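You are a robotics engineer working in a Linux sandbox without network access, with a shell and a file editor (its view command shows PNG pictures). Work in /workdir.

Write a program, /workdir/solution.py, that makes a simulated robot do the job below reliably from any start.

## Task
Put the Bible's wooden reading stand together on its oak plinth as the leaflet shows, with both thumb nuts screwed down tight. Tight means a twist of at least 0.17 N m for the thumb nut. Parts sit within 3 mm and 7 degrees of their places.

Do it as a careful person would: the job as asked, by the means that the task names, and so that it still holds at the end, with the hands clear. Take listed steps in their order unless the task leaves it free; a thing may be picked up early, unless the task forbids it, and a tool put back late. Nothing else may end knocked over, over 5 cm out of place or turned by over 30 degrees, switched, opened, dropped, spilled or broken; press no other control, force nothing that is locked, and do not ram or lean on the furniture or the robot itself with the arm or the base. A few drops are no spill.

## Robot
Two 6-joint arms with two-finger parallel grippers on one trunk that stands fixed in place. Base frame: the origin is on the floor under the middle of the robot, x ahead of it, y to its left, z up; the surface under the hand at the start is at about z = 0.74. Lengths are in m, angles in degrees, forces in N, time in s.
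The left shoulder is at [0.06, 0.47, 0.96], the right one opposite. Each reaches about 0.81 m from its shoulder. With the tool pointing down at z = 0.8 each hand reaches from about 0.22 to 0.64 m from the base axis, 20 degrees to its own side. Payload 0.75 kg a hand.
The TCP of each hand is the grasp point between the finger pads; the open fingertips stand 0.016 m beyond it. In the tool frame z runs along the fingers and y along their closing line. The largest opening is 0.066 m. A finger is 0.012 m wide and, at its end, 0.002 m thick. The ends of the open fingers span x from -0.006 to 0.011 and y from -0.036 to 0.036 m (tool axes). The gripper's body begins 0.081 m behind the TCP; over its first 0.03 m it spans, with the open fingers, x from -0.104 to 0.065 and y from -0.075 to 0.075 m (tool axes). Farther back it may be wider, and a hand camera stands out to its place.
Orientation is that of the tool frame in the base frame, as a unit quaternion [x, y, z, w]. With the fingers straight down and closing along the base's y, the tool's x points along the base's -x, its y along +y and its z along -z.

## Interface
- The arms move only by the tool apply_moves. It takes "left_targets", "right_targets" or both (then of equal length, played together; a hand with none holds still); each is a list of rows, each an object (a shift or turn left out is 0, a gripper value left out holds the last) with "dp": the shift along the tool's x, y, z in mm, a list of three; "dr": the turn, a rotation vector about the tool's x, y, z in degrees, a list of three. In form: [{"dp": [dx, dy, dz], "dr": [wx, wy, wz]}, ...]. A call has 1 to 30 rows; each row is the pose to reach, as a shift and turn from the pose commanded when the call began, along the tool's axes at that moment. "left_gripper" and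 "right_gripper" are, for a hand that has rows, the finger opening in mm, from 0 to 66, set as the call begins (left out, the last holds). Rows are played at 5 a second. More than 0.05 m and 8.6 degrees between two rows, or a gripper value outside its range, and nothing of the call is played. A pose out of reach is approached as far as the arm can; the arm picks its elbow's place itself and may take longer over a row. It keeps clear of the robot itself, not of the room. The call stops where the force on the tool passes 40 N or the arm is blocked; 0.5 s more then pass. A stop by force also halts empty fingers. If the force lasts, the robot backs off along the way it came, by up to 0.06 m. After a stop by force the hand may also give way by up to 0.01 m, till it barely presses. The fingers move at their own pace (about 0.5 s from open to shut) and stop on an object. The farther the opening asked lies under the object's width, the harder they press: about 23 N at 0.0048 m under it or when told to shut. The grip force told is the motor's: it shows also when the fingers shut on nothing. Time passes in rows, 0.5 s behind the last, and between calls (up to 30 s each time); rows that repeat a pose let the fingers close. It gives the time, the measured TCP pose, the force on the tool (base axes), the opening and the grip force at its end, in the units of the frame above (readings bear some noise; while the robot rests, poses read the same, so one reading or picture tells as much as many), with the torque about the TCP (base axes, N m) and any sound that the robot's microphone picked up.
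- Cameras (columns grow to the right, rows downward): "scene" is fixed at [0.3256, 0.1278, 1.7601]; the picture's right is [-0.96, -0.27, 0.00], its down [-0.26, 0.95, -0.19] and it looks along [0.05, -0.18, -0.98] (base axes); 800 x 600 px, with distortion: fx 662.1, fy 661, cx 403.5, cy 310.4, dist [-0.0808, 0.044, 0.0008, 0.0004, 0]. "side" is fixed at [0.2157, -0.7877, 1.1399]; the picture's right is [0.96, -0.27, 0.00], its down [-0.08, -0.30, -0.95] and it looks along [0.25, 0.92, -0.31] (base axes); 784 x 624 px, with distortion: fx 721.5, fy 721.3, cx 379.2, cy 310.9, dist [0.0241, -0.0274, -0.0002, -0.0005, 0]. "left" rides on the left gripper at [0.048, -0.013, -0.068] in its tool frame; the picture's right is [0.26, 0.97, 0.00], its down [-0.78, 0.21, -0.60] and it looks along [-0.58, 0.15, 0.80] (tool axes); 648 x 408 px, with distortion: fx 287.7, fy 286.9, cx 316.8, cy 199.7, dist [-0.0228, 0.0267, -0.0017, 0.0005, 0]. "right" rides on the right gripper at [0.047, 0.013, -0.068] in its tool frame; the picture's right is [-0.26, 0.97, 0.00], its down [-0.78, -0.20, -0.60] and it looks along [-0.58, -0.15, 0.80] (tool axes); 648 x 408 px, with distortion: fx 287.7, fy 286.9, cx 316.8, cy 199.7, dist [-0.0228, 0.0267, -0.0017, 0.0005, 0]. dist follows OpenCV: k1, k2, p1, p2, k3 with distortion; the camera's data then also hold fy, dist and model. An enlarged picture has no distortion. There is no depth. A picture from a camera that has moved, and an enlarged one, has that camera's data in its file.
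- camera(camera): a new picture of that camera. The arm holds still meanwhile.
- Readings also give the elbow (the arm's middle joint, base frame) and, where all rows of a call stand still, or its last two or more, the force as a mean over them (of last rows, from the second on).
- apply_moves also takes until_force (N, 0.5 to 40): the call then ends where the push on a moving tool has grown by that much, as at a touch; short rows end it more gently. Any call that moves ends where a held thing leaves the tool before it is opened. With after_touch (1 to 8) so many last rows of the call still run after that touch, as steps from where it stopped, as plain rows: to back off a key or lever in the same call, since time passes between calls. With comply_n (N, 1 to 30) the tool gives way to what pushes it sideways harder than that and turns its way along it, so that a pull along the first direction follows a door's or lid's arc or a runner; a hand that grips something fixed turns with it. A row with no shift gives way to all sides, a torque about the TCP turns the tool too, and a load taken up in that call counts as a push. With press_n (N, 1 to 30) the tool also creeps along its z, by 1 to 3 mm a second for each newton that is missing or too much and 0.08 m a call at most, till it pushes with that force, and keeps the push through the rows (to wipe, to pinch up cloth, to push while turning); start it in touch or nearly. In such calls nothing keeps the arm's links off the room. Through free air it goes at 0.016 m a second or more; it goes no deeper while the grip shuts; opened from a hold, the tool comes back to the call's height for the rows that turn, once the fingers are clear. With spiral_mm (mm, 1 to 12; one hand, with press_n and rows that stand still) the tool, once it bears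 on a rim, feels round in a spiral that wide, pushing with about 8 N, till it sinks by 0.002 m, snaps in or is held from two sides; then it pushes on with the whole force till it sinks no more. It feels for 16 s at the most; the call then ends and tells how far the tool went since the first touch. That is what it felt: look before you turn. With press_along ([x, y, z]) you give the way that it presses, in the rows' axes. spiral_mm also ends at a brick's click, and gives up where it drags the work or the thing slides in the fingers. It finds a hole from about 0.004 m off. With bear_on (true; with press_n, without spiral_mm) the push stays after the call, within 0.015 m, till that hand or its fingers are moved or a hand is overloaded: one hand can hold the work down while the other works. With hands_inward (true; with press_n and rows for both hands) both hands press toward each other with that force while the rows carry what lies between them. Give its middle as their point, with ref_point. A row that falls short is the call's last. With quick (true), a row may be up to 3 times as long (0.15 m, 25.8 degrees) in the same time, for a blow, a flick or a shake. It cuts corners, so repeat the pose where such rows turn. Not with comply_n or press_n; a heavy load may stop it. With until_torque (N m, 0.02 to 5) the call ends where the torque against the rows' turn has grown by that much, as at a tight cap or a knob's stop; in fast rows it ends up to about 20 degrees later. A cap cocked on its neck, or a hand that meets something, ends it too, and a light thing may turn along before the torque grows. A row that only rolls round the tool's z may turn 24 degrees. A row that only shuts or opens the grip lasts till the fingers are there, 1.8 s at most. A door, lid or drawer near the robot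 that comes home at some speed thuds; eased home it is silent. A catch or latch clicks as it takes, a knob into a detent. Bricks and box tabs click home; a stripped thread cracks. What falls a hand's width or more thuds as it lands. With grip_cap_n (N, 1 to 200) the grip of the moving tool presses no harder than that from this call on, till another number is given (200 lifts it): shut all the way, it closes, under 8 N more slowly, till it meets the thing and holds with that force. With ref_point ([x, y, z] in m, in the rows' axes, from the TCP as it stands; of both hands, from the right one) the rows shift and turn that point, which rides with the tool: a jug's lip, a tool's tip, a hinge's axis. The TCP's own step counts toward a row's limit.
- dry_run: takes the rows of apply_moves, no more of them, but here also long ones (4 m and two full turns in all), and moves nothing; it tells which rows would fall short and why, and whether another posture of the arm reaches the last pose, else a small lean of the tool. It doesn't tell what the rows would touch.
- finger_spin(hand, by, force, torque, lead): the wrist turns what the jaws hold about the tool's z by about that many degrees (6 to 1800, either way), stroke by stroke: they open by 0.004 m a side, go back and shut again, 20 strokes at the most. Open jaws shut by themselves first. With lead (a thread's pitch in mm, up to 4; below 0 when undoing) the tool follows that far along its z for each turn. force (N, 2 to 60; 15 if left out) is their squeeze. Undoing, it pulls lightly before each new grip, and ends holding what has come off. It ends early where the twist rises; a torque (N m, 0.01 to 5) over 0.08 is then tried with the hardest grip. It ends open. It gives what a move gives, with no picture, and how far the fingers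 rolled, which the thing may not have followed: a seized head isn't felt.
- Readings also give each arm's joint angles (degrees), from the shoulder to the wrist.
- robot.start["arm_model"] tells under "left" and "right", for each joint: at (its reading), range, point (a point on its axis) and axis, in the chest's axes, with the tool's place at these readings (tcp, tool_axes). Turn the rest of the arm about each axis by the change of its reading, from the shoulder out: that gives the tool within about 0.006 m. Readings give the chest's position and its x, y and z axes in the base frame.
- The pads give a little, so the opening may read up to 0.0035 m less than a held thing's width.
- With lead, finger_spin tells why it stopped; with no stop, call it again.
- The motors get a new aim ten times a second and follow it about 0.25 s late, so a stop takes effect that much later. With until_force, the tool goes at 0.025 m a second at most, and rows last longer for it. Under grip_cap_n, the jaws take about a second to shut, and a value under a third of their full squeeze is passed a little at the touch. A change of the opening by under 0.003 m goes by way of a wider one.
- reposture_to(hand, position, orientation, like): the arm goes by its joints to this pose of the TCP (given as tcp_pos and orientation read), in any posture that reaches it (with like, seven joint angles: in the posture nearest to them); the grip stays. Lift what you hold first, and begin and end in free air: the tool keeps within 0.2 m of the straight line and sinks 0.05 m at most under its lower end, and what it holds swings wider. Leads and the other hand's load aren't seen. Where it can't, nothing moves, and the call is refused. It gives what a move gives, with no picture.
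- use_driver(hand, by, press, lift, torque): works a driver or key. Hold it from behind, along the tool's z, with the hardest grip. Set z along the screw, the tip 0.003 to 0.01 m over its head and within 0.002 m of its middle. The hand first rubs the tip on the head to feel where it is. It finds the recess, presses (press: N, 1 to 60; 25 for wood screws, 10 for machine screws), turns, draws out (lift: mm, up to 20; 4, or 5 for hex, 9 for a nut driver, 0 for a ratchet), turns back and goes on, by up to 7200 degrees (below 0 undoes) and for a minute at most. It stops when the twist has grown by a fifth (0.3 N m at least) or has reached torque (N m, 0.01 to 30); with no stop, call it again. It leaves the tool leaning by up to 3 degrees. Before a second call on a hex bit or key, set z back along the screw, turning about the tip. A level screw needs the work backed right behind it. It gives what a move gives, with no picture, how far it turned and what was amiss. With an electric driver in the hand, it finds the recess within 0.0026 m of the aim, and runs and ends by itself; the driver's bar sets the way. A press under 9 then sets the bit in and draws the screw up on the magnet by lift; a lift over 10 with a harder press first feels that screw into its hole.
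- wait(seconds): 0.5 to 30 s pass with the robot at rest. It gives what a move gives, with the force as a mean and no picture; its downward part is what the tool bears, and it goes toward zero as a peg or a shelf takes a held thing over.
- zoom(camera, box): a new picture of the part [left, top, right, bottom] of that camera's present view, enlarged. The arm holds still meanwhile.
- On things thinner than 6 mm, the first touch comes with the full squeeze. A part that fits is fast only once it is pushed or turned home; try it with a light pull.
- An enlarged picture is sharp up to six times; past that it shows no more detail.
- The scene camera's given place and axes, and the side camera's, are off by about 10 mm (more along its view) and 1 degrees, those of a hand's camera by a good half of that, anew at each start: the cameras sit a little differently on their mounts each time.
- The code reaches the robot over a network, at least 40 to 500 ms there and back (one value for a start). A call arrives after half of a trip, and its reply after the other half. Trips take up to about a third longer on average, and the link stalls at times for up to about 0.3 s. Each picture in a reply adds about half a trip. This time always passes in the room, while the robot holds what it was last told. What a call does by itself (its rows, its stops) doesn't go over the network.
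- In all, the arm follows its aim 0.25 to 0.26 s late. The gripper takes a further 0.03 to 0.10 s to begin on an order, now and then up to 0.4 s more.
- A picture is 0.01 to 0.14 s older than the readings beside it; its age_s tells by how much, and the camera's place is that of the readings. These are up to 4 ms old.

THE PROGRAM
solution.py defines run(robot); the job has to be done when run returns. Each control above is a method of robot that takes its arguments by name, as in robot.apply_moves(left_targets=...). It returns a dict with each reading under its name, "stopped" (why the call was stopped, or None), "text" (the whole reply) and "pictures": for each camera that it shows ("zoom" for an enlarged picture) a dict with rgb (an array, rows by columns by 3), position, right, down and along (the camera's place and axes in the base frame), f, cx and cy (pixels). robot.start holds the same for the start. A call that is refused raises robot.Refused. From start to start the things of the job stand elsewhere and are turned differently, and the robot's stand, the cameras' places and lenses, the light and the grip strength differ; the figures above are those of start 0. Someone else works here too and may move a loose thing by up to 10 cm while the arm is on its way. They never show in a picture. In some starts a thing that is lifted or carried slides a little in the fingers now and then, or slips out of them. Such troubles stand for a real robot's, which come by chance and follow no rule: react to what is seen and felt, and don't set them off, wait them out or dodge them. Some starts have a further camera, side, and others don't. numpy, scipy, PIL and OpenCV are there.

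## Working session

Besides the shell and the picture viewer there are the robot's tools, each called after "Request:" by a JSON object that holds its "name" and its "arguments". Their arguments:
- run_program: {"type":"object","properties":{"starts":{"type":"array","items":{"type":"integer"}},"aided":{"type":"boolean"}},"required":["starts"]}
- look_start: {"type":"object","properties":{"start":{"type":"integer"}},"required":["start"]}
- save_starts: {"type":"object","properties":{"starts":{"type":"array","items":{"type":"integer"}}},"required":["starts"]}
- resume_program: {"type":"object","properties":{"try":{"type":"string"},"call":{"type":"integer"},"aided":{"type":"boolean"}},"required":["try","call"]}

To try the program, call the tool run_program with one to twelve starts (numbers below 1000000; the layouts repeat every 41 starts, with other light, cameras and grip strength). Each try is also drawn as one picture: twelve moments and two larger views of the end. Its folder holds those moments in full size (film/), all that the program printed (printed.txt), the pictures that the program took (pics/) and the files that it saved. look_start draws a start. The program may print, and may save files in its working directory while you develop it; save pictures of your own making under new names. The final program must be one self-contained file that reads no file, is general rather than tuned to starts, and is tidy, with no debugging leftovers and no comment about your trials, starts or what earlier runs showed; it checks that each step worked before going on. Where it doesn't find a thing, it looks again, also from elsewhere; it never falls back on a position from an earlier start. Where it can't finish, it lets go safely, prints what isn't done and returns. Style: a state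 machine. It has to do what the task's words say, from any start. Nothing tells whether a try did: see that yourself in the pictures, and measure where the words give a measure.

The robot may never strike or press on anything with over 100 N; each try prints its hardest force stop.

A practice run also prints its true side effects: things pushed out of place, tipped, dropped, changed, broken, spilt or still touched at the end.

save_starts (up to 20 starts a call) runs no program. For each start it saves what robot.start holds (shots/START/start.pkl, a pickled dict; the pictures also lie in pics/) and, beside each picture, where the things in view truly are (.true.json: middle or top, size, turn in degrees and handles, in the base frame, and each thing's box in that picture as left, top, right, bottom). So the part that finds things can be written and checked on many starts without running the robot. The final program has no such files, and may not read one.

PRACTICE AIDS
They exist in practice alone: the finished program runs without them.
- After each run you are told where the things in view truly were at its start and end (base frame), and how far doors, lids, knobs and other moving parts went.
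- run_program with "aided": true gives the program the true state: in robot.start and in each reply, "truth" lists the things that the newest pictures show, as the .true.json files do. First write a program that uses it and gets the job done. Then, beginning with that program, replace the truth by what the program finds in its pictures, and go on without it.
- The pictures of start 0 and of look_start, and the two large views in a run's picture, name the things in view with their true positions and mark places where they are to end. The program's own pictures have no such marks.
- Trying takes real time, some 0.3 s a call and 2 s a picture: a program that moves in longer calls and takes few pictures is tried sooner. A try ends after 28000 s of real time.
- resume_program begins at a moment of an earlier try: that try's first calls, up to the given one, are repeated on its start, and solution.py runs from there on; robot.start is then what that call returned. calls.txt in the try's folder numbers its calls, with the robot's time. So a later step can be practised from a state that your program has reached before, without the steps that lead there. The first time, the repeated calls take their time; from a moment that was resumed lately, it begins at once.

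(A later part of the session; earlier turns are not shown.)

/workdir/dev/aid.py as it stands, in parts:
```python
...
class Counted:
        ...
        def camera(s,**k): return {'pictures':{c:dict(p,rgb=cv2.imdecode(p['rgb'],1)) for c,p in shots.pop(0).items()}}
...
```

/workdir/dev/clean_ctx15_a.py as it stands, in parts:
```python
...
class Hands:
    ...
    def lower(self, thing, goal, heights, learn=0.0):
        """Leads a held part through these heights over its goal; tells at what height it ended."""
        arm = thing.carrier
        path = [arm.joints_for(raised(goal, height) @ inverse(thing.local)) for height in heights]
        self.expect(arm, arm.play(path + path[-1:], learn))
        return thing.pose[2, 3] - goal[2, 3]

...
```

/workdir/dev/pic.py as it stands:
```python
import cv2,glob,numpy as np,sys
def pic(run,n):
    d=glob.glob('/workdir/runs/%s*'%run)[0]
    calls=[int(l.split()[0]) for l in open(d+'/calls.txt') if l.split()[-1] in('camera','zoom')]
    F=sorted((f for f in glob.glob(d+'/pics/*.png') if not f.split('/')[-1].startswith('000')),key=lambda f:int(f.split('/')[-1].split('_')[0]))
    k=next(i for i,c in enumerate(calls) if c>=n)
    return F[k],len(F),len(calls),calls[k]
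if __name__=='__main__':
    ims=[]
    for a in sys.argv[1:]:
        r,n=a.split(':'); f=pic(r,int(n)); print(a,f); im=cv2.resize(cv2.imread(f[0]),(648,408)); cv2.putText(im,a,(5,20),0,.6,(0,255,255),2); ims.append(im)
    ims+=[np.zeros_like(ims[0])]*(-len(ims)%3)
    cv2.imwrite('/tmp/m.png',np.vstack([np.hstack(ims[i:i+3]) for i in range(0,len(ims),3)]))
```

View /tmp/m.png

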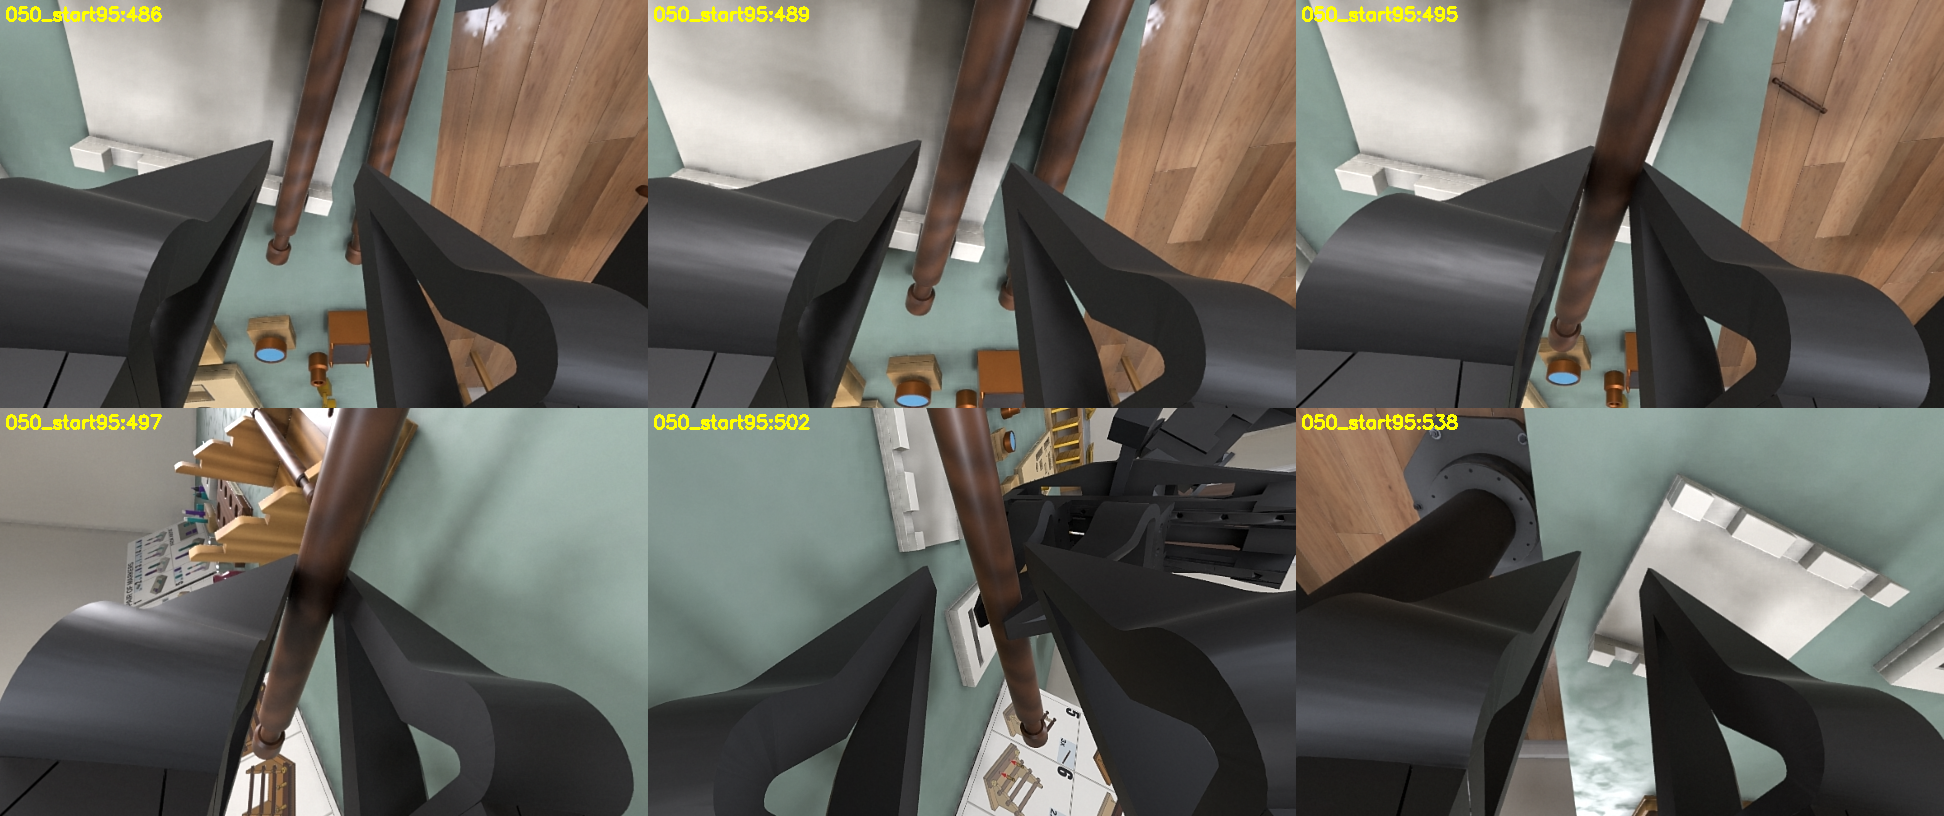

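```bash
cd /workdir/dev; awk '$2>560 && $2<756 && $4!="apply_moves"' ../runs/050_start95/calls.txt | awk '{printf "%s:%s:%s ", $1,$2,substr($4,1,1)}'; python3 - <<'E'
import cv2,numpy as np
d='/workdir/runs/050_start95/film/'
ims=[cv2.imread(d+f) for f in('00_0s.png','05_381s.png','06_617s.png','07_760s.png')]
print(ims[0].shape)
h,w=ims[0].shape[:2]
c=[cv2.resize(i[int(h*.3):int(h*.7),int(w*.28):int(w*.62)],None,fx=2,fy=2) for i in ims]
cv2.imwrite('/tmp/m.png',np.hstack(c))
E
```

```text
340:560.6:c 341:560.9:z 343:565.0:c 353:581.3:c 356:587.6:c 357:587.9:z 359:590.2:c 360:590.5:z 368:617.4:c 372:622.2:c 373:622.5:z 378:637.2:c 379:637.5:z 381:640.2:c 388:648.7:c 393:664.6:c 395:669.7:c 396:670.0:z 398:673.3:c 408:689.8:c 411:696.2:c 412:696.5:z 414:698.8:c 415:699.0:z 425:711.6:c 429:716.3:c 430:716.6:z 434:729.2:c 435:729.5:z 437:732.3:c 443:739.7:c 445:746.7:c 447:752.1:c 448:752.4:z (400, 640, 3)
```

View /tmp/m.png

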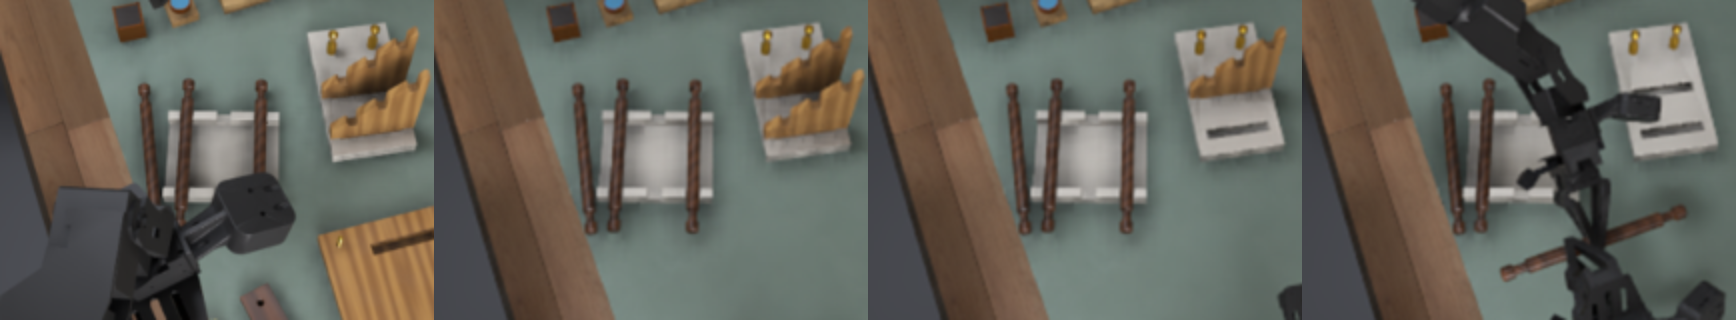

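```bash
cd /workdir; cat > solution.py <<'E'
import numpy as np
def tell(tag,r):
    print(tag,r.get('time_s'),r.get('left_tcp_pos'),r.get('left_orientation'),r.get('left_opening'),r.get('left_wrist_force'),[l for l in r['text'].split('\n') if 'sound' in l.lower() or 'thud' in l.lower()])
    print('   ',[(t['name'],np.round(t['centre'],4).tolist(),t.get('turn_deg',t.get('turn'))) for t in r.get('truth') or [] if 'rail' in t['name']])
def run(robot):
    tell('start',robot.start)
    tell('cam',robot.camera(camera='left'))
    tell('grip',robot.apply_moves(left_targets=[{'dp':[0,0,0]}]*2,left_gripper=0))
    tell('cam',robot.camera(camera='left'))
    tell('cam',robot.camera(camera='scene'))
E
```

```text
(no output)
```

Request:
{"name": "resume_program", "arguments": {"try": "050_start95", "call": 492, "aided": true}}

```text
start 95: the program ran to its end; ended at 822 s after 4 calls; force stops 0; side effects: st rail0 is still touched; picture: runs/051_start95/film.png
truly, at the start (base frame, m): oak plinth middle [0.54, -0.101, 0.762], turned -96.0 degrees; notched side middle [0.608, 0.195, 0.816], turned -102.0 degrees; page peg middle [0.593, 0.265, 0.775], turned -102.0 degrees; notched side middle [0.595, 0.136, 0.816], turned -102.0 degrees; page peg middle [0.648, 0.253, 0.775], turned -102.0 degrees; round rail middle [0.359, 0.191, 0.76], turned -112.0 degrees; round rail middle [0.317, 0.208, 0.748], turned 77.0 degrees; round rail middle [0.448, 0.155, 0.76], turned -112.0 degrees; ledge bar middle [0.392, -0.126, 0.747], turned -83.0 degrees; thumb nut middle [0.316, -0.035, 0.747], turned 58.0 degrees; thumb nut middle [0.307, -0.123, 0.747], turned -32.0 degrees; rail cradle middle [0.403, 0.173, 0.75], turned -112.0 degrees; bronze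 altar middle [0.353, 0.409, 0.758], turned -97.0 degrees; wash basin middle [0.427, 0.409, 0.757], turned -90.0 degrees; pillar middle [0.504, 0.409, 0.786], turned -90.0 degrees; basin rest middle [0.427, 0.409, 0.747], turned -90.0 degrees
truly, at the end (base frame, m): oak plinth middle [0.437, -0.26, 0.762], turned -99.0 degrees; notched side middle [0.445, -0.347, 0.817], turned -99.0 degrees; page peg middle [0.593, 0.265, 0.775], turned -102.0 degrees; notched side middle [0.471, -0.179, 0.817], turned -99.0 degrees; page peg middle [0.647, 0.253, 0.775], turned -102.0 degrees; round rail middle [0.355, 0.192, 0.76], turned -112.0 degrees; round rail middle [0.29, 0.215, 0.748], turned 75.0 degrees; round rail middle [0.43, -0.258, 0.795], turned 81.0 degrees; ledge bar middle [0.38, -0.251, 0.766], turned -99.0 degrees; thumb nut middle [0.364, -0.352, 0.78], turned 74.0 degrees; thumb nut middle [0.396, -0.151, 0.78], turned -128.0 degrees; rail cradle middle [0.399, 0.175, 0.75], turned -112.0 degrees; bronze altar middle [0.353, 0.409, 0.758], turned -97.0 degrees; wash basin middle [0.427, 0.409, 0.757], turned -90.0 degrees; basin rest middle [0.427, 0.409, 0.747], turned -90.0 degrees; parts block middle [0.607, 0.2, 0.749], turned -102.0 degrees
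start 819.4 [0.3582, 0.1975, 0.7661] [-0.513, 0.858, 0.016, 0.028] 0.0314 [-5.5, 5.9, 3.8] []
    [('round rail', [0.357, 0.192, 0.76], None), ('round rail', [0.317, 0.208, 0.748], None), ('round rail', [0.43, -0.258, 0.795], None), ('rail cradle', [0.401, 0.174, 0.75], None)]
cam None None None None None []
    [('round rail', [0.357, 0.192, 0.76], None), ('round rail', [0.317, 0.208, 0.748], None), ('round rail', [0.43, -0.258, 0.795], None), ('rail cradle', [0.401, 0.174, 0.75], None)]
grip 821.2 [0.3586, 0.1972, 0.766] [-0.513, 0.858, 0.015, 0.029] 0.0144 [-5.6, 5.0, 3.9] []
    [('round rail', [0.355, 0.193, 0.76], None), ('round rail', [0.292, 0.215, 0.748], None), ('round rail', [0.43, -0.258, 0.795], None), ('rail cradle', [0.399, 0.175, 0.75], None)]
cam None None None None None []
    [('round rail', [0.355, 0.193, 0.76], None), ('round rail', [0.289, 0.216, 0.748], None), ('round rail', [0.43, -0.258, 0.795], None), ('rail cradle', [0.399, 0.175, 0.75], None)]
cam None None None None None []
    [('round rail', [0.355, 0.193, 0.76], None), ('round rail', [0.29, 0.215, 0.748], None), ('round rail', [0.43, -0.258, 0.795], None), ('rail cradle', [0.399, 0.175, 0.75], None)]
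```

```bash
cd /workdir/dev; cp fallback_050.py ../solution.py; cat ../runs/047_start87/printed.txt; wc -l ../runs/047_start87/calls.txt; awk '$1>640 && $1<860' ../runs/047_start87/calls.txt | awk '{printf "%s:%d%s ", $1,$2,substr($4,1,1)}'; cat ../src/c_parts.py | sed -n 1,312p | grep -n -i "peg" 
```

```text
The thumb nut is tight at 0.32 N m.
The thumb nut is tight at 0.32 N m.
Trouble: the round rail has left the right hand
Trouble: the page peg has slid in the fingers
Trouble: the right camera does not show the page peg where it should be
Trouble: no hand can get at the page peg
Trouble: no hand can get at the page peg
Trouble: no hand can get at the page peg
Trouble: no hand can get at the page peg
Trouble: no hand can get at the page peg
Not done: page peg (no hand can get at the page peg).
1008 ../runs/047_start87/calls.txt
641:1199a 642:1199c 643:1199z 644:1202a 645:1203a 646:1205a 647:1206a 648:1207a 649:1209a 650:1211a 651:1212a 652:1214a 653:1214c 654:1216a 655:1218a 656:1220a 657:1220c 658:1221z 659:1230a 660:1234a 661:1236a 662:1236c 663:1238a 664:1238c 665:1240a 666:1241a 667:1242a 668:1244a 669:1246a 670:1246c 671:1249a 672:1255a 673:1258a 674:1258c 675:1264a 676:1264c 677:1267a 678:1268c 679:1270a 680:1271a 681:1272a 682:1273a 683:1275a 684:1276a 685:1277a 686:1280a 687:1282a 688:1286a 689:1287c 690:1291a 691:1292a 692:1293c 693:1295a 694:1295c 695:1297a 696:1298a 697:1300a 698:1301a 699:1303a 700:1304a 701:1306a 702:1314a 703:1314c 704:1317a 705:1317c 706:1319a 707:1321a 708:1324a 709:1324c 710:1324z 711:1334a 712:1339a 713:1340a 714:1340c 715:1342a 716:1343c 717:1344a 718:1345a 719:1347a 720:1348a 721:1350a 722:1351c 723:1353a 724:1360a 725:1361a 726:1362c 727:1367a 728:1368c 729:1371a 730:1371c 731:1374a 732:1375a 733:1376a 734:1378a 735:1379a 736:1381a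 737:1382a 738:1385a 739:1386a 740:1391a 741:1391c 742:1395a 743:1396a 744:1396c 745:1400a 746:1400c 747:1404a 748:1405a 749:1406a 750:1407a 751:1409a 752:1410a 753:1412a 754:1413a 755:1414a 756:1433a 757:1433c 758:1436a 759:1436c 760:1439a 761:1441a 762:1442a 763:1442c 764:1443c 765:1444z 766:1447z 767:1448z 768:1449a 769:1451a 770:1452c 771:1455a 772:1455c 773:1458a 774:1460a 775:1461a 776:1462a 777:1463a 778:1465a 779:1466a 780:1468a 781:1470a 782:1471a 783:1473a 784:1473c 785:1475a 786:1477a 787:1479a 788:1480c 789:1480z 790:1486a 791:1490a 792:1495a 793:1495c 794:1496c 795:1500a 796:1500c 797:1502c 798:1506a 799:1507c 800:1508c 801:1512a 802:1512c 803:1514c 804:1519a 805:1519z 806:1537c 807:1537z 808:1540z 809:1541z 810:1541z 811:1548a 812:1549c 813:1550c 814:1553a 815:1554c 816:1555c 817:1558a 818:1558c 819:1560c 820:1563a 821:1564c 822:1565c 823:1569a 824:1569c 825:1570c 826:1577a 827:1581a 828:1582c 829:1583c 830:1586a 831:1587c 832:1588c 833:1591a 834:1592c 835:1593c 836:1597a 837:1597c 838:1598c 839:1601a 840:1602c 841:1603c 842:1607a 843:1608z 844:1628c 845:1629z 846:1630z 847:1631z 848:1632z 849:1632z 850:1633z 851:1639a 852:1639c 853:1641c 854:1645a 855:1645c 856:1646c 857:1650a 858:1650c 859:1652c 6:PEG_HOLES = [-42, 42]
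25:    for x in PEG_HOLES:
66:def peg_shape():
132:PLINTH, LEDGE, NUT, SIDE, RAIL, PEG = (
133:    plinth_shape(), ledge_shape(), nut_shape(), side_shape(), rail_shape(), peg_shape())
229:def peg_grasps():
230:    """Grasps by the body and by the head. Leaning 30 degrees back, the camera sees the peg end on."""
242:def lengthwise_peg_grasps():
297:peg_kind = Kind("page peg", PEG, peg_grasps(), turns(EZ, 24), rests=[lying(EY, 90, 6.4) @ shift(z=-0.029)],
298:                joint=Joint(12, spirals=2), spare_grasps=lengthwise_peg_grasps(), axis=EZ)
300:                  + [(peg_kind, shift(-60 * MM, y * MM, 6 * MM)) for y in (28, -28)])
304:NEEDED = {plinth_kind: 1, ledge_kind: 1, nut_kind: 2, side_kind: 2, rail_kind: 3, peg_kind: 2}
310:         + [(peg_kind, shift(x * MM, STUDS[0][1] * MM, 21 * MM)) for x in PEG_HOLES])
```

View /workdir/runs/047_start87/film.png

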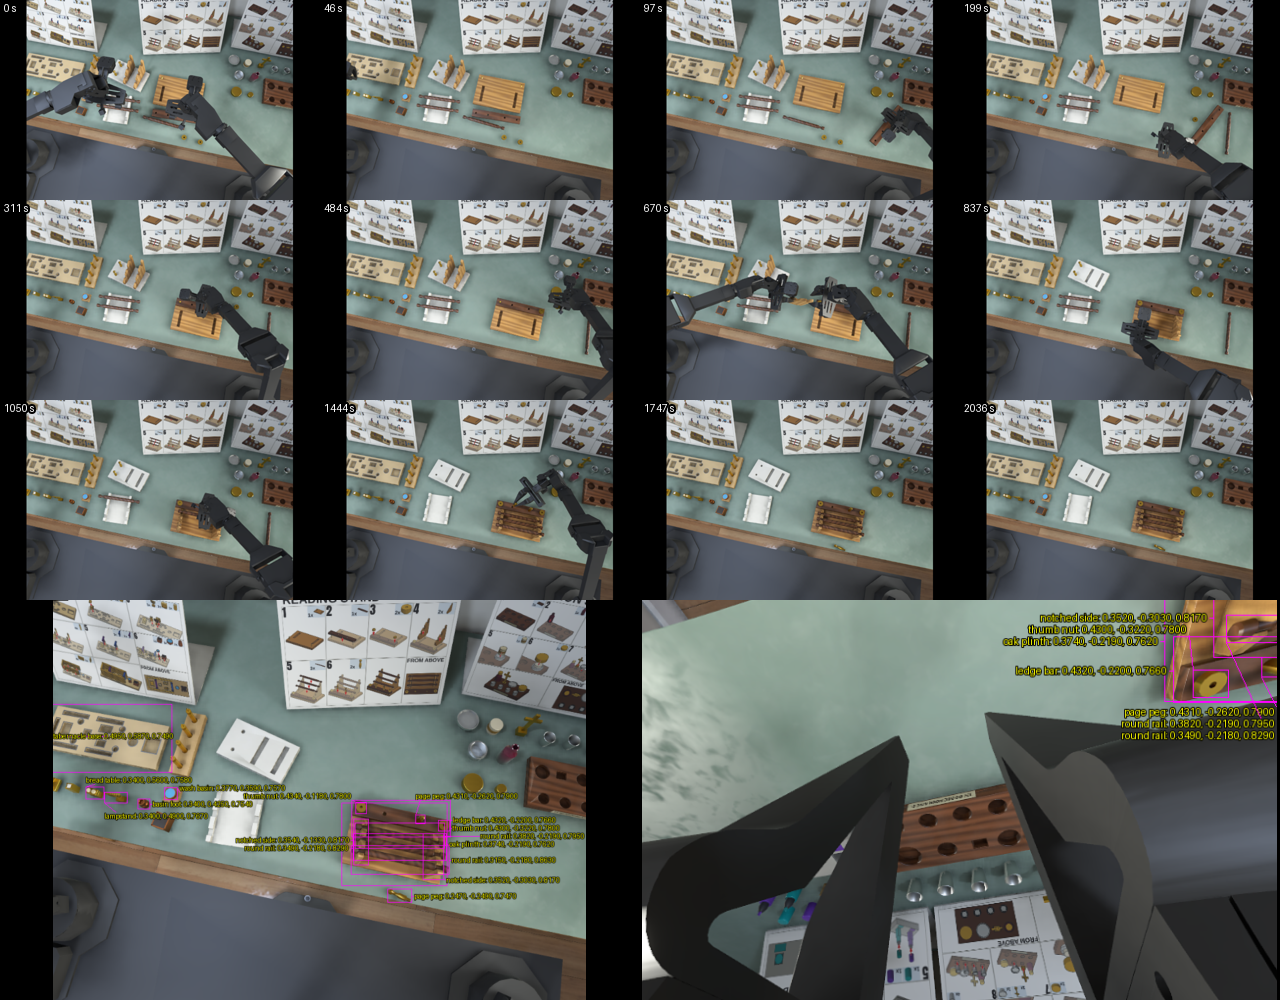

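```bash
cd /workdir/dev; python3 pic.py 047_start87:741 047_start87:746 047_start87:757 047_start87:759 047_start87:763 047_start87:770 047_start87:772 047_start87:784 047_start87:788 >/dev/null; sed -n 66,75p ../src/c_parts.py; sed -n 170,312p ../src/c_parts.py
```

```text
def peg_shape():
    shape = Shape(BRASS)
    profile = [(0, 3), (2, 3.9), (12, 3.9), (12, 6.5), (29, 6.5), (34, 4), (45, 4), (49.5, 6.5), (53, 6.5), (58, 3.1)]
    shape.turned(ORIGIN, EZ, profile, rings=(0, 12, 29, 53, 58))
    return shape


def block_shape():
    shape = Shape(WHITE)
    shape.box((-95, -55, 0), (95, 55, 18))
    return [Grasp((x, 0, 5 + abs(tilt) / 18), leaning(tilt, EX), EY, 38, abs(tilt) / 15 + abs(x) / 15, off_axis=0)
            for x in places for tilt in range(-45, 46, 15)]


def nut_grasps():
    upright = [Grasp((0, 0, 4.5), -EZ, EY, 24, 0, off_axis=0)]
    slanted = [Grasp(9.5 * EZ + 4 * leaning(tilt, EX), leaning(tilt, EX), EY, 24, 5.5 - abs(90 - abs(tilt)) / 20)
               for tilt in (-135, -155, 180, 155, 135, -90, 90, -45, -25, 25, 45)]
    return upright + slanted


def side_grasps():
    spots = [(-38, 30), (-15, 32), (-13, 52), (-10, 66), (15, 35), (15, 55), (22, 74), (22, 90),
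             (42, 50), (42, 75), (44, 98)]
    grasps = []
    for sign in (1, -1):
        for y, z in spots:
            for tilt in range(-180, 180, 12):
                way = leaning(tilt, EY)
                cost = np.hypot(y - 10, (z - 60) / 2) / 25 + min(abs(tilt), 60) / 60
                grasps.append(Grasp((0, y, z) + 8 * way, way, sign * EX, 12, cost, room=10))
        for face in (1, -1):
            for tilt in range(-40, 41, 20):
                way = face * np.cos(tilt * DEG) * EX + np.sin(tilt * DEG) * EZ
                tips = (face * (3.5 - abs(tilt) / 14), 32.85, 88 + tilt / 10)
                grasps.append(Grasp(tips, way, sign * EY, 44.3, 4 + abs(tilt) / 20, room=3))
    return clear_of_side(grasps)


def spare_side_grasps():
    """Grasps by the tips of the teeth, and from the foot to the first tooth of a side that lies flat."""
    teeth = ((-39, 42), (-6, 76), (28, 110), (50, 128))
    grasps = [Grasp((0, y, z) + 5 * leaning(tilt, EY), leaning(tilt, EY), sign * EX, 12, 5 + abs(y - 10) / 20)
              for y, z in teeth for tilt in range(-60, 85, 12) for sign in (1, -1)]
    for face, sign, tilt in itertools.product((1, -1), (1, -1), range(-36, 37, 12)):
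        way = face * np.cos(tilt * DEG) * EX + np.sin(tilt * DEG) * EY
        tips = (face * (3.5 - abs(tilt) / 14), -36 + tilt / 14, 25.65)
        grasps.append(Grasp(tips, way, sign * EZ, 51.3, 5 + abs(tilt) / 20))
    return clear_of_side(grasps)


def clear_of_side(grasps):
    """Those grasps that keep a side off the gripper's body and camera."""
    kept, lens = [], nominal_mount(1)[:3, 3] * (1, 0, 1)
    for grasp in grasps:
        points = carry(inverse(grasp.pose), SIDE.skin(6 * MM))
        view = np.linalg.norm(points - lens, axis=1).min()
        grasp.cost += max(0, 45 * MM - view) / (20 * MM)
        if PALM.distance(points) > 7 * MM and view > 25 * MM:
            kept.append(grasp)
    return kept


def rail_grasps(places=(0, -30, 30, -65, 65), depths=(9, 5.5)):
    return [Grasp((x, 0, abs(tilt) / 12 - depth), leaning(tilt, EX), EY, 16,
                  (9 - depth) / 7 + abs(tilt) / 20 + abs(x) / 20, room=8)
            for x in places for tilt in range(-45, 46, 15) for depth in depths]


def peg_grasps():
    """Grasps by the body and by the head. Leaning 30 degrees back, the camera sees the peg end on."""
    def grasp(tilt, height, depth, cost):
        way = leaning(tilt, EX)
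        cost += abs(tilt) / 70 + 1.5 * max(0, 1 - abs(tilt + 30) / 30)
        return Grasp(height * EZ + depth * way, way, EY, 12.8, cost, room=8)

    tilts = (0, 20, 35, 48, 58, 75, 90, -20, -35, -48, -58, -75, -90)
    by_body = [grasp(tilt, *spot) for tilt in (*tilts, 53, -42, 110, 130, -110, -130)
               for spot in ((22.5, 6, 0), (21, 3.5, 1))]
    return by_body + [grasp(tilt, *spot) for tilt in tilts for spot in ((51.5, 5, 2.5), (52, 3, 4))]


def lengthwise_peg_grasps():
    return [Grasp((3, 0, 29), EX, sign * EZ, 58, 4, room=4) for sign in (1, -1)]


def turns(axis, count):
    return [spin(axis, 2 * np.pi * k / count) for k in range(count)]


def lying(axis, degrees, height):
    return shift(z=height * MM) @ spin(axis, degrees * DEG)


class Joint:
    """How a part goes down into its seat; given in mm."""

    AROUND = [(1.8 * np.cos(angle), 1.8 * np.sin(angle)) for angle in np.array([0, 180, 60, 240, 120, 300]) * DEG]

    def __init__(self, entry, home=4.8, play=12, stride=3.5, lag=3, spirals=0, asides=AROUND):
        self.entry = entry * MM  # how far above its place it first meets its counterpart
        self.home = home * MM  # how near to its place it has to sink to count as being in
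        self.play = play * MM  # how far aside of its aim it may then be
        self.stride = stride * MM  # the steps in which it is lowered
        self.lag = lag * MM  # how far it stays behind its aim when it has landed on a rim
        self.spirals = spirals  # in how many tries it may be felt in
        self.aims = np.array([(0, 0), (0, 0), *asides]) * MM  # where it is tried, from where its seat is seen


class Kind:
    """A kind of thing: its grasps, the turns that leave it alike, and the ways it can rest."""

    def __init__(self, name, shape, grasps=(), alike=(np.eye(4),), rests=(np.eye(4),), joint=Joint(0),
                 seen_from_above=False, seats=(), spare_grasps=(), axis=None):
        self.name, self.shape, self.grasps, self.alike, self.rests = name, shape, grasps, alike, rests
        self.cramped_grasps = [grasp.narrowed() for grasp in (*grasps, *spare_grasps)]
        self.joint = joint
        self.axis = axis  # that of a round part
        self.seats = seats  # the kinds that it holds ready, and where
        self.seen_from_above = seen_from_above  # whether it shows past the hand that holds it


plinth_kind = Kind("plinth", PLINTH, plinth_grasps(), seen_from_above=True)
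ledge_kind = Kind("ledge bar", LEDGE, ledge_grasps(), turns(EZ, 2), seen_from_above=True,
                  joint=Joint(27, stride=2.5, asides=Joint.AROUND + [(3.6, 0), (-3.6, 0)]),
                  spare_grasps=ledge_grasps((-30, 30, -55, 55, -75, 75, -95, 95)))
nut_kind = Kind("thumb nut", NUT, nut_grasps(), turns(EZ, 12), axis=EZ,
                joint=Joint(4.5, home=2.2, play=3.2, stride=7, lag=9),
                rests=[lying(EX, tilt, height) @ shift(z=-7.5 * MM)
                       for tilt, height in ((0, 7.5), (180, 7.5), (45, 10.8), (90, 12.2))])
side_kind = Kind("notched side", SIDE, side_grasps(), joint=Joint(12, spirals=2), seen_from_above=True,
                 rests=[lying(EY, way, 6) @ shift(z=-0.06) for way in (90, -90)] + [np.eye(4)],
                 spare_grasps=spare_side_grasps())
rail_kind = Kind("round rail", RAIL, rail_grasps(), [a @ b for a in turns(EX, 24) for b in turns(EZ, 2)],
                 rests=[lying(EX, 0, 8)], seen_from_above=True, axis=EX,
                 joint=Joint(20, home=3, stride=7, lag=3.5, asides=[(2.5, 0), (-2.5, 0), (4.5, 0), (-4.5, 0)]),
                 spare_grasps=rail_grasps((0, -30, 30, -65, 65), [3]) + rail_grasps((-99, 99), (5.5, 3)))
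peg_kind = Kind("page peg", PEG, peg_grasps(), turns(EZ, 24), rests=[lying(EY, 90, 6.4) @ shift(z=-0.029)],
                joint=Joint(12, spirals=2), spare_grasps=lengthwise_peg_grasps(), axis=EZ)
block_kind = Kind("parts block", BLOCK, seats=[(side_kind, shift(x * MM, 0, 6 * MM)) for x in (65, 5)]
                  + [(peg_kind, shift(-60 * MM, y * MM, 6 * MM)) for y in (28, -28)])
cradle_kind = Kind("rail cradle", CRADLE, seats=[(rail_kind, shift(0, y * MM, 20 * MM)) for y in (-48, 0, 48)])

HOLDERS = (plinth_kind, block_kind, cradle_kind)
NEEDED = {plinth_kind: 1, ledge_kind: 1, nut_kind: 2, side_kind: 2, rail_kind: 3, peg_kind: 2}
# The leaflet's steps: what goes where on the plinth.
STEPS = ([(ledge_kind, shift(0, STUDS[0][1] * MM, 19 * MM))]
         + [(nut_kind, shift(x * MM, y * MM, 33 * MM)) for x, y in STUDS]
         + [(side_kind, shift(x * MM, y * MM, 7 * MM)) for x, y in SLOTS]
         + [(rail_kind, shift(0, (SLOTS[0][1] + y) * MM, (z + 12.5) * MM)) for y, z in NOTCHES]
         + [(peg_kind, shift(x * MM, STUDS[0][1] * MM, 21 * MM)) for x in PEG_HOLES])
NUT_TRAVEL = 6.5 * MM
plinth_kind.seats = STEPS + [(kind, raised(seat, NUT_TRAVEL)) for kind, seat in STEPS if kind is nut_kind]
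```

View /tmp/m.png

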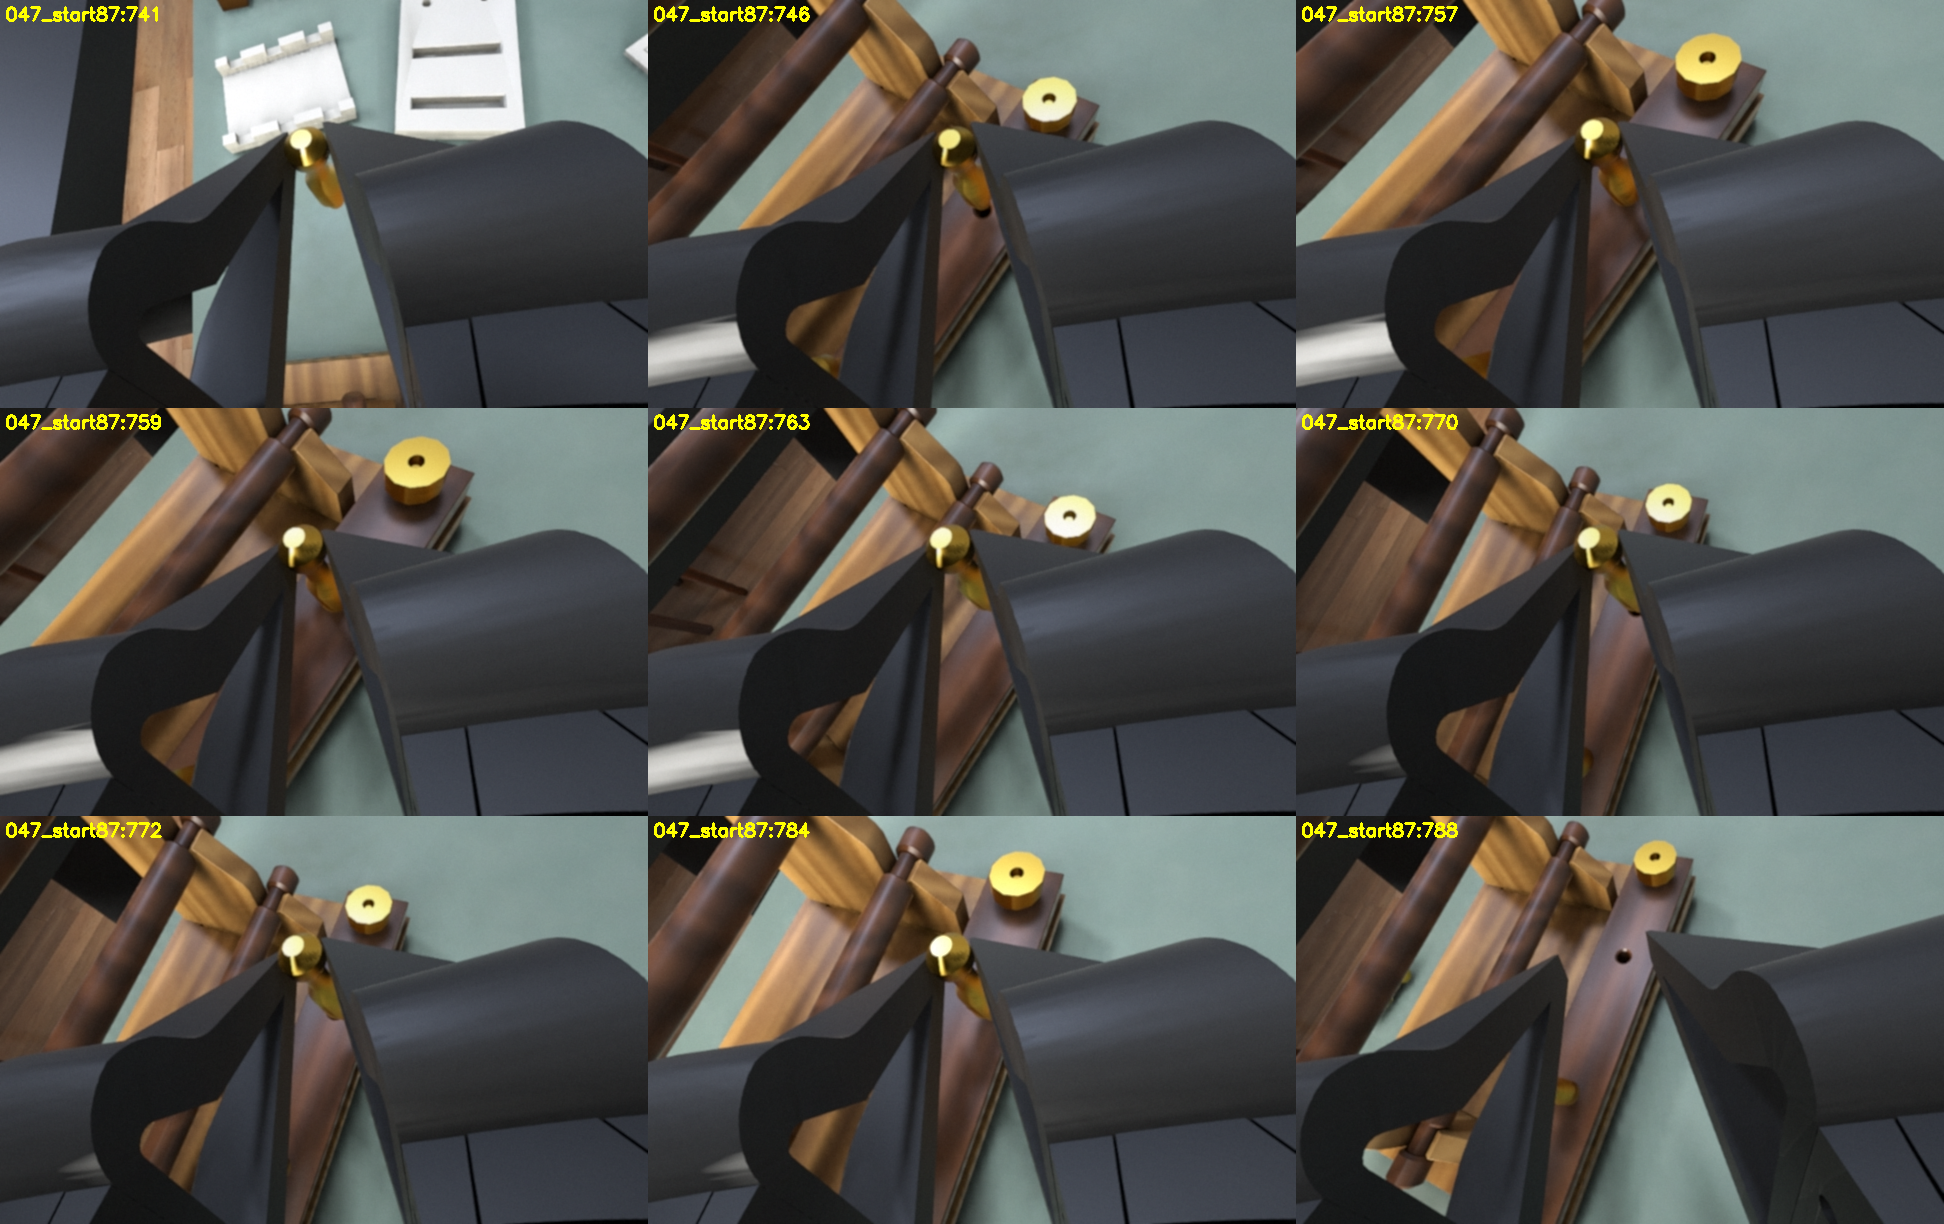

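```bash
cd /workdir/runs; for d in 03[3-9]* 04[0-9]*; do [ -f $d/log.txt ] && grep -E "== .* (approach|hand_over) pe|SINK .* pe|TROUBLE.*peg" $d/log.txt | sed -E 's/== #[0-9]+ [0-9]+s\/[0-9]+s //; s/ at p.*//; s/approach pe/\nA/; s/hand_over pe/H/; s/  SINK #[0-9]+ pe (True|False).*/\1/; s/!! #[0-9]+ TROUBLE/!!/' | tr '\n' ' ' | sed "s/^/$d /; s/$/\n/"; done | cut -c1-260
```

```text
035_start11  A l[-1 0 53 t35 c3.3] H r[1 0 23 t48 c2.4] H l[-1 0 53 t35 c5.4] H r[3 0 24 t48 c3.4] True  A l[-2 0 53 t48 c3.6] H r[-1 0 23 t58 c2.0] True 
035_start4  A l[-1 0 23 t58 c2.3] H r[1 0 53 t35 c4.1] True  A l[-1 0 23 t58 c2.3] H r[1 0 53 t35 c4.0] True 
035_start5  A l[-1 0 53 t35 c3.3] H r[3 0 24 t48 c3.7] True  A l[-1 0 23 t58 c1.7] H r[1 0 53 t35 c4.0] True True !! the right camera does not show the page peg where it should be !! no hand can get at the page peg !! no hand can get at the page peg !! no hand
036_start32  A l[-1 0 23 t48 c1.3] True  A l[1 0 53 t35 c2.9] H r[1 0 23 t48 c1.7] !! the page peg has left the left hand  A l[4 0 22 t75 c2.0] H r[1 0 54 t19 c2.9] !! the right camera does not show the page peg where it should be H r[1 0 54 t19 c2.9] True !! 
036_start5  A l[1 0 53 t35 c2.9] H r[3 0 24 t48 c2.7] False False False False False False False False !! the page peg does not go into its place False False H l[1 0 53 t35 c4.7]  A r[0 0 24 t19 c0.5] !! the right camera does not show the page peg where it shou
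037_start14  A l[-1 0 23 t58 c2.7] H r[1 0 53 t35 c3.3] True True !! the right camera does not show the page peg where it should be  A r[-2 0 51 t90 c4.9] H l[1 0 23 t75 c4.2] H r[1 0 54 t19 c2.8] True  A l[-1 0 23 t58 c2.4] H r[1 0 53 t35 c3.1] True 
037_start21 !! no hand can get at the page peg !! no hand can get at the page peg !! no hand can get at the page peg !! no hand can get at the page peg !! no hand can get at the page peg 
037_start41  A l[-1 0 23 t48 c1.3] True  A l[1 0 53 t35 c2.9] H r[1 0 23 t48 c1.7] True 
037_start42  A l[1 0 53 t35 c2.9] H r[1 0 23 t48 c1.7] True  A l[1 0 53 t35 c2.9] H r[1 0 23 t48 c1.5] H l[1 0 53 t35 c4.4] H r[1 0 23 t48 c1.5] H l[1 0 53 t35 c4.4] H r[1 0 23 t48 c1.5] True 
037_start47  A l[-1 0 23 t48 c1.3] True  A l[1 0 53 t35 c2.9] H r[1 0 23 t48 c1.7] H l[1 0 53 t35 c4.7] H r[1 0 23 t48 c1.7] H l[1 0 53 t35 c4.7] H r[1 0 23 t48 c1.7] H l[1 0 53 t35 c4.7] H r[1 0 23 t48 c1.7] True 
037_start49  A l[1 0 53 t35 c2.9] H r[1 0 23 t48 c1.5] H l[1 0 53 t35 c4.2] H r[1 0 23 t48 c1.5] True True H l[1 0 53 t35 c4.2] H r[1 0 23 t48 c1.5] True  A l[1 0 53 t35 c2.9] H r[1 0 23 t48 c1.5] H l[1 0 53 t35 c4.2] H r[1 0 23 t48 c1.5] H l[1 0 53 t35 c4.2] 
038_start14  A r[-2 0 53 t48 c4.4] True !! the page peg has slid in the fingers True  A l[-1 0 23 t58 c2.2] H r[1 0 53 t35 c4.7] True !! the page peg has slid in the fingers False True 
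038_start21  A l[-1 0 23 t52 c1.8] H r[-2 0 53 t58 c5.6] True  A l[-1 0 23 t58 c3.0] H r[1 0 53 t35 c4.6] True 
038_start43  A l[-1 0 23 t48 c1.0] True  A l[-1 0 53 t35 c3.2] H r[1 0 23 t48 c2.5] H l[-2 0 53 t58 c5.3] !! the left camera does not show the page peg where it should be H l[-2 0 53 t58 c5.3] !! the left camera does not show the page peg where it should be H 
038_start46  A l[-1 0 23 t52 c1.2] H r[2 0 53 t48 c4.7] True  A l[-1 0 53 t35 c3.2] H r[1 0 23 t48 c3.0] H l[-3 0 55 t48 c8.2] H r[1 0 23 t42 c2.9] True 
038_start50  A l[-1 0 53 t35 c3.2] H r[1 0 23 t48 c2.2] True  A l[-1 0 53 t35 c3.2] H r[1 0 23 t48 c2.5] True 
038_start51  A l[-1 0 53 t35 c3.2] H r[1 0 23 t48 c2.3] True  A l[-1 0 53 t35 c3.2] H r[1 0 23 t48 c2.5] H l[-2 0 53 t58 c5.5] H r[-1 0 23 t52 c2.2] True 
038_start53  A l[-1 0 23 t48 c1.0] H r[4 0 54 t58 c5.6] True  A l[-1 0 53 t35 c3.2] H r[1 0 23 t48 c2.5] H l[-2 0 53 t58 c5.4] H r[-1 0 23 t52 c2.1] True 
041_start59  A l[-1 0 23 t48 c1.2] !! the page peg has left the left hand  A r[-1 0 24 t35 c0.7] True  A l[-1 0 53 t35 c3.2] H r[1 0 23 t48 c2.5] !! the page peg has left the left hand  A l[-4 0 19 t110 c2.6] H r[0 0 54 t0 c2.7] True 
041_start60  A l[-1 0 23 t52 c1.2] H r[4 0 54 t58 c5.8] !! the page peg has left the right hand !! no hand can get at the page peg !! no hand can get at the page peg !! no hand can get at the page peg !! no hand can get at the page peg 
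041_start61  A l[-1 0 24 t35 c0.7] !! the page peg has left the left hand  A r[-1 0 23 t52 c3.7] True !! the page peg has slid in the fingers H l[-1 0 53 t35 c3.7] True  A l[-1 0 53 t35 c3.2] !! the page peg has left the left hand  A l[-1 0 53 t35 c3.2] H r[1 
042_start62  A l[-1 0 23 t48 c1.2] H r[4 0 54 t58 c5.8] True  A l[-1 0 23 t58 c2.9] H r[1 0 53 t35 c4.7] True 
042_start63  A l[-1 0 24 t35 c0.7] True  A l[-2 0 53 t48 c3.5] H r[-1 0 23 t58 c2.1] True 
042_start64  A l[-2 0 53 t58 c3.9] H r[-1 0 23 t52 c1.7] True  A l[-1 0 53 t35 c3.2] H r[1 0 23 t48 c2.8] True 
042_start65  A l[-2 0 53 t48 c3.5] H r[-1 0 23 t58 c1.9] True  A l[-1 0 53 t35 c3.2] H r[1 0 23 t48 c2.5] True 
042_start66  A l[-1 0 53 t35 c3.2] H r[1 0 23 t48 c2.2] True  A l[-1 0 53 t35 c3.2] H r[1 0 23 t48 c2.4] True 
042_start67  A l[-1 0 23 t48 c1.0] True  A l[-1 0 53 t35 c3.2] H r[1 0 23 t48 c2.5] True 
042_start69  A l[-1 0 24 t35 c0.7] False False False True  A l[-2 0 53 t48 c3.5] True 
043_start62  A l[-1 0 23 t52 c1.8] H r[-2 0 53 t48 c4.2] True  A l[-3 0 23 t52 c2.7] H r[2 0 53 t48 c4.9] True 
043_start68  A l[-2 0 53 t48 c3.5] H r[-1 0 23 t58 c1.9] True  A l[-1 0 53 t35 c3.2] H r[1 0 23 t48 c2.4] True 
043_start70  A l[-1 0 23 t52 c1.2] H r[2 0 53 t58 c4.2] True  A l[-1 0 53 t35 c3.2] H r[1 0 23 t48 c2.5] True 
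043_start71  A l[-1 0 53 t35 c3.2] H r[1 0 23 t48 c2.2] True !! the page peg has slid in the fingers H l[-2 0 53 t58 c5.1] H r[-1 0 23 t52 c1.7] True  A l[-1 0 53 t35 c3.2] H r[1 0 23 t48 c2.4] True True !! the right camera does not show the page peg where it 
043_start72  A l[-1 0 23 t48 c1.2] True  A l[-1 0 53 t35 c3.2] H r[1 0 23 t48 c2.5] True 
043_start73  A l[-1 0 24 t35 c0.7] True  A l[-1 0 53 t35 c3.2] H r[1 0 23 t48 c2.5] True 
043_start74  A l[-1 0 23 t48 c1.0] True  A l[-1 0 53 t35 c3.2] H r[1 0 23 t48 c2.5] True 
043_start75  A l[-1 0 24 t35 c0.7] True  A l[-1 0 53 t35 c3.2] H r[1 0 23 t48 c2.5] True !! the page peg has slid in the fingers H l[-4 0 54 t58 c8.1] False True !! the page peg has slid in the fingers  A r[0 0 24 t0 c0.5] !! the right camera does not show the
044_start76  A l[-1 0 23 t48 c1.1] True  A l[-1 0 53 t35 c3.2] !! the page peg has left the left hand  A l[-1 0 53 t35 c3.2] H r[3 0 24 t48 c3.5] True 
044_start77  A l[-1 0 24 t35 c0.7] True  A l[-1 0 53 t35 c3.2] H r[1 0 23 t48 c2.5] True !! the page peg has slid in the fingers !! there is no way on for the page peg !! there is no way on for the page peg !! there is no way on for the page peg !! there is no
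044_start78  A l[-3 0 23 t58 c3.5] True  A l[-1 0 23 t52 c1.3] H r[2 0 53 t58 c4.2] True 
044_start79  A l[-1 0 23 t52 c1.2] H r[-2 0 53 t48 c4.2] True  A l[-1 0 23 t52 c1.2] H r[-2 0 53 t58 c5.0] True 
044_start80  A l[-1 0 23 t48 c1.0] False False True  A l[-1 0 53 t35 c3.2] H r[1 0 23 t48 c2.5] False !! the page peg has slid in the fingers H l[-2 0 53 t58 c5.4] H r[-1 0 23 t52 c2.0] True 
044_start82  A l[-1 0 23 t48 c1.0] True  A l[-1 0 53 t35 c3.2] H r[1 0 23 t48 c2.5] True 
044_start84  A l[-1 0 23 t52 c1.6] True  A l[-1 0 53 t35 c3.2] H r[3 0 24 t48 c3.5] True 
049_start40  A l[-1 0 53 t35 c3.2] H r[1 0 23 t48 c2.1] True  A l[-1 0 53 t35 c3.2] H r[1 0 23 t48 c2.3] True 
049_start81  A l[-1 0 53 t35 c3.2] H r[1 0 23 t48 c2.1] True  A l[-1 0 53 t35 c3.2] H r[1 0 23 t48 c2.3] True 
```

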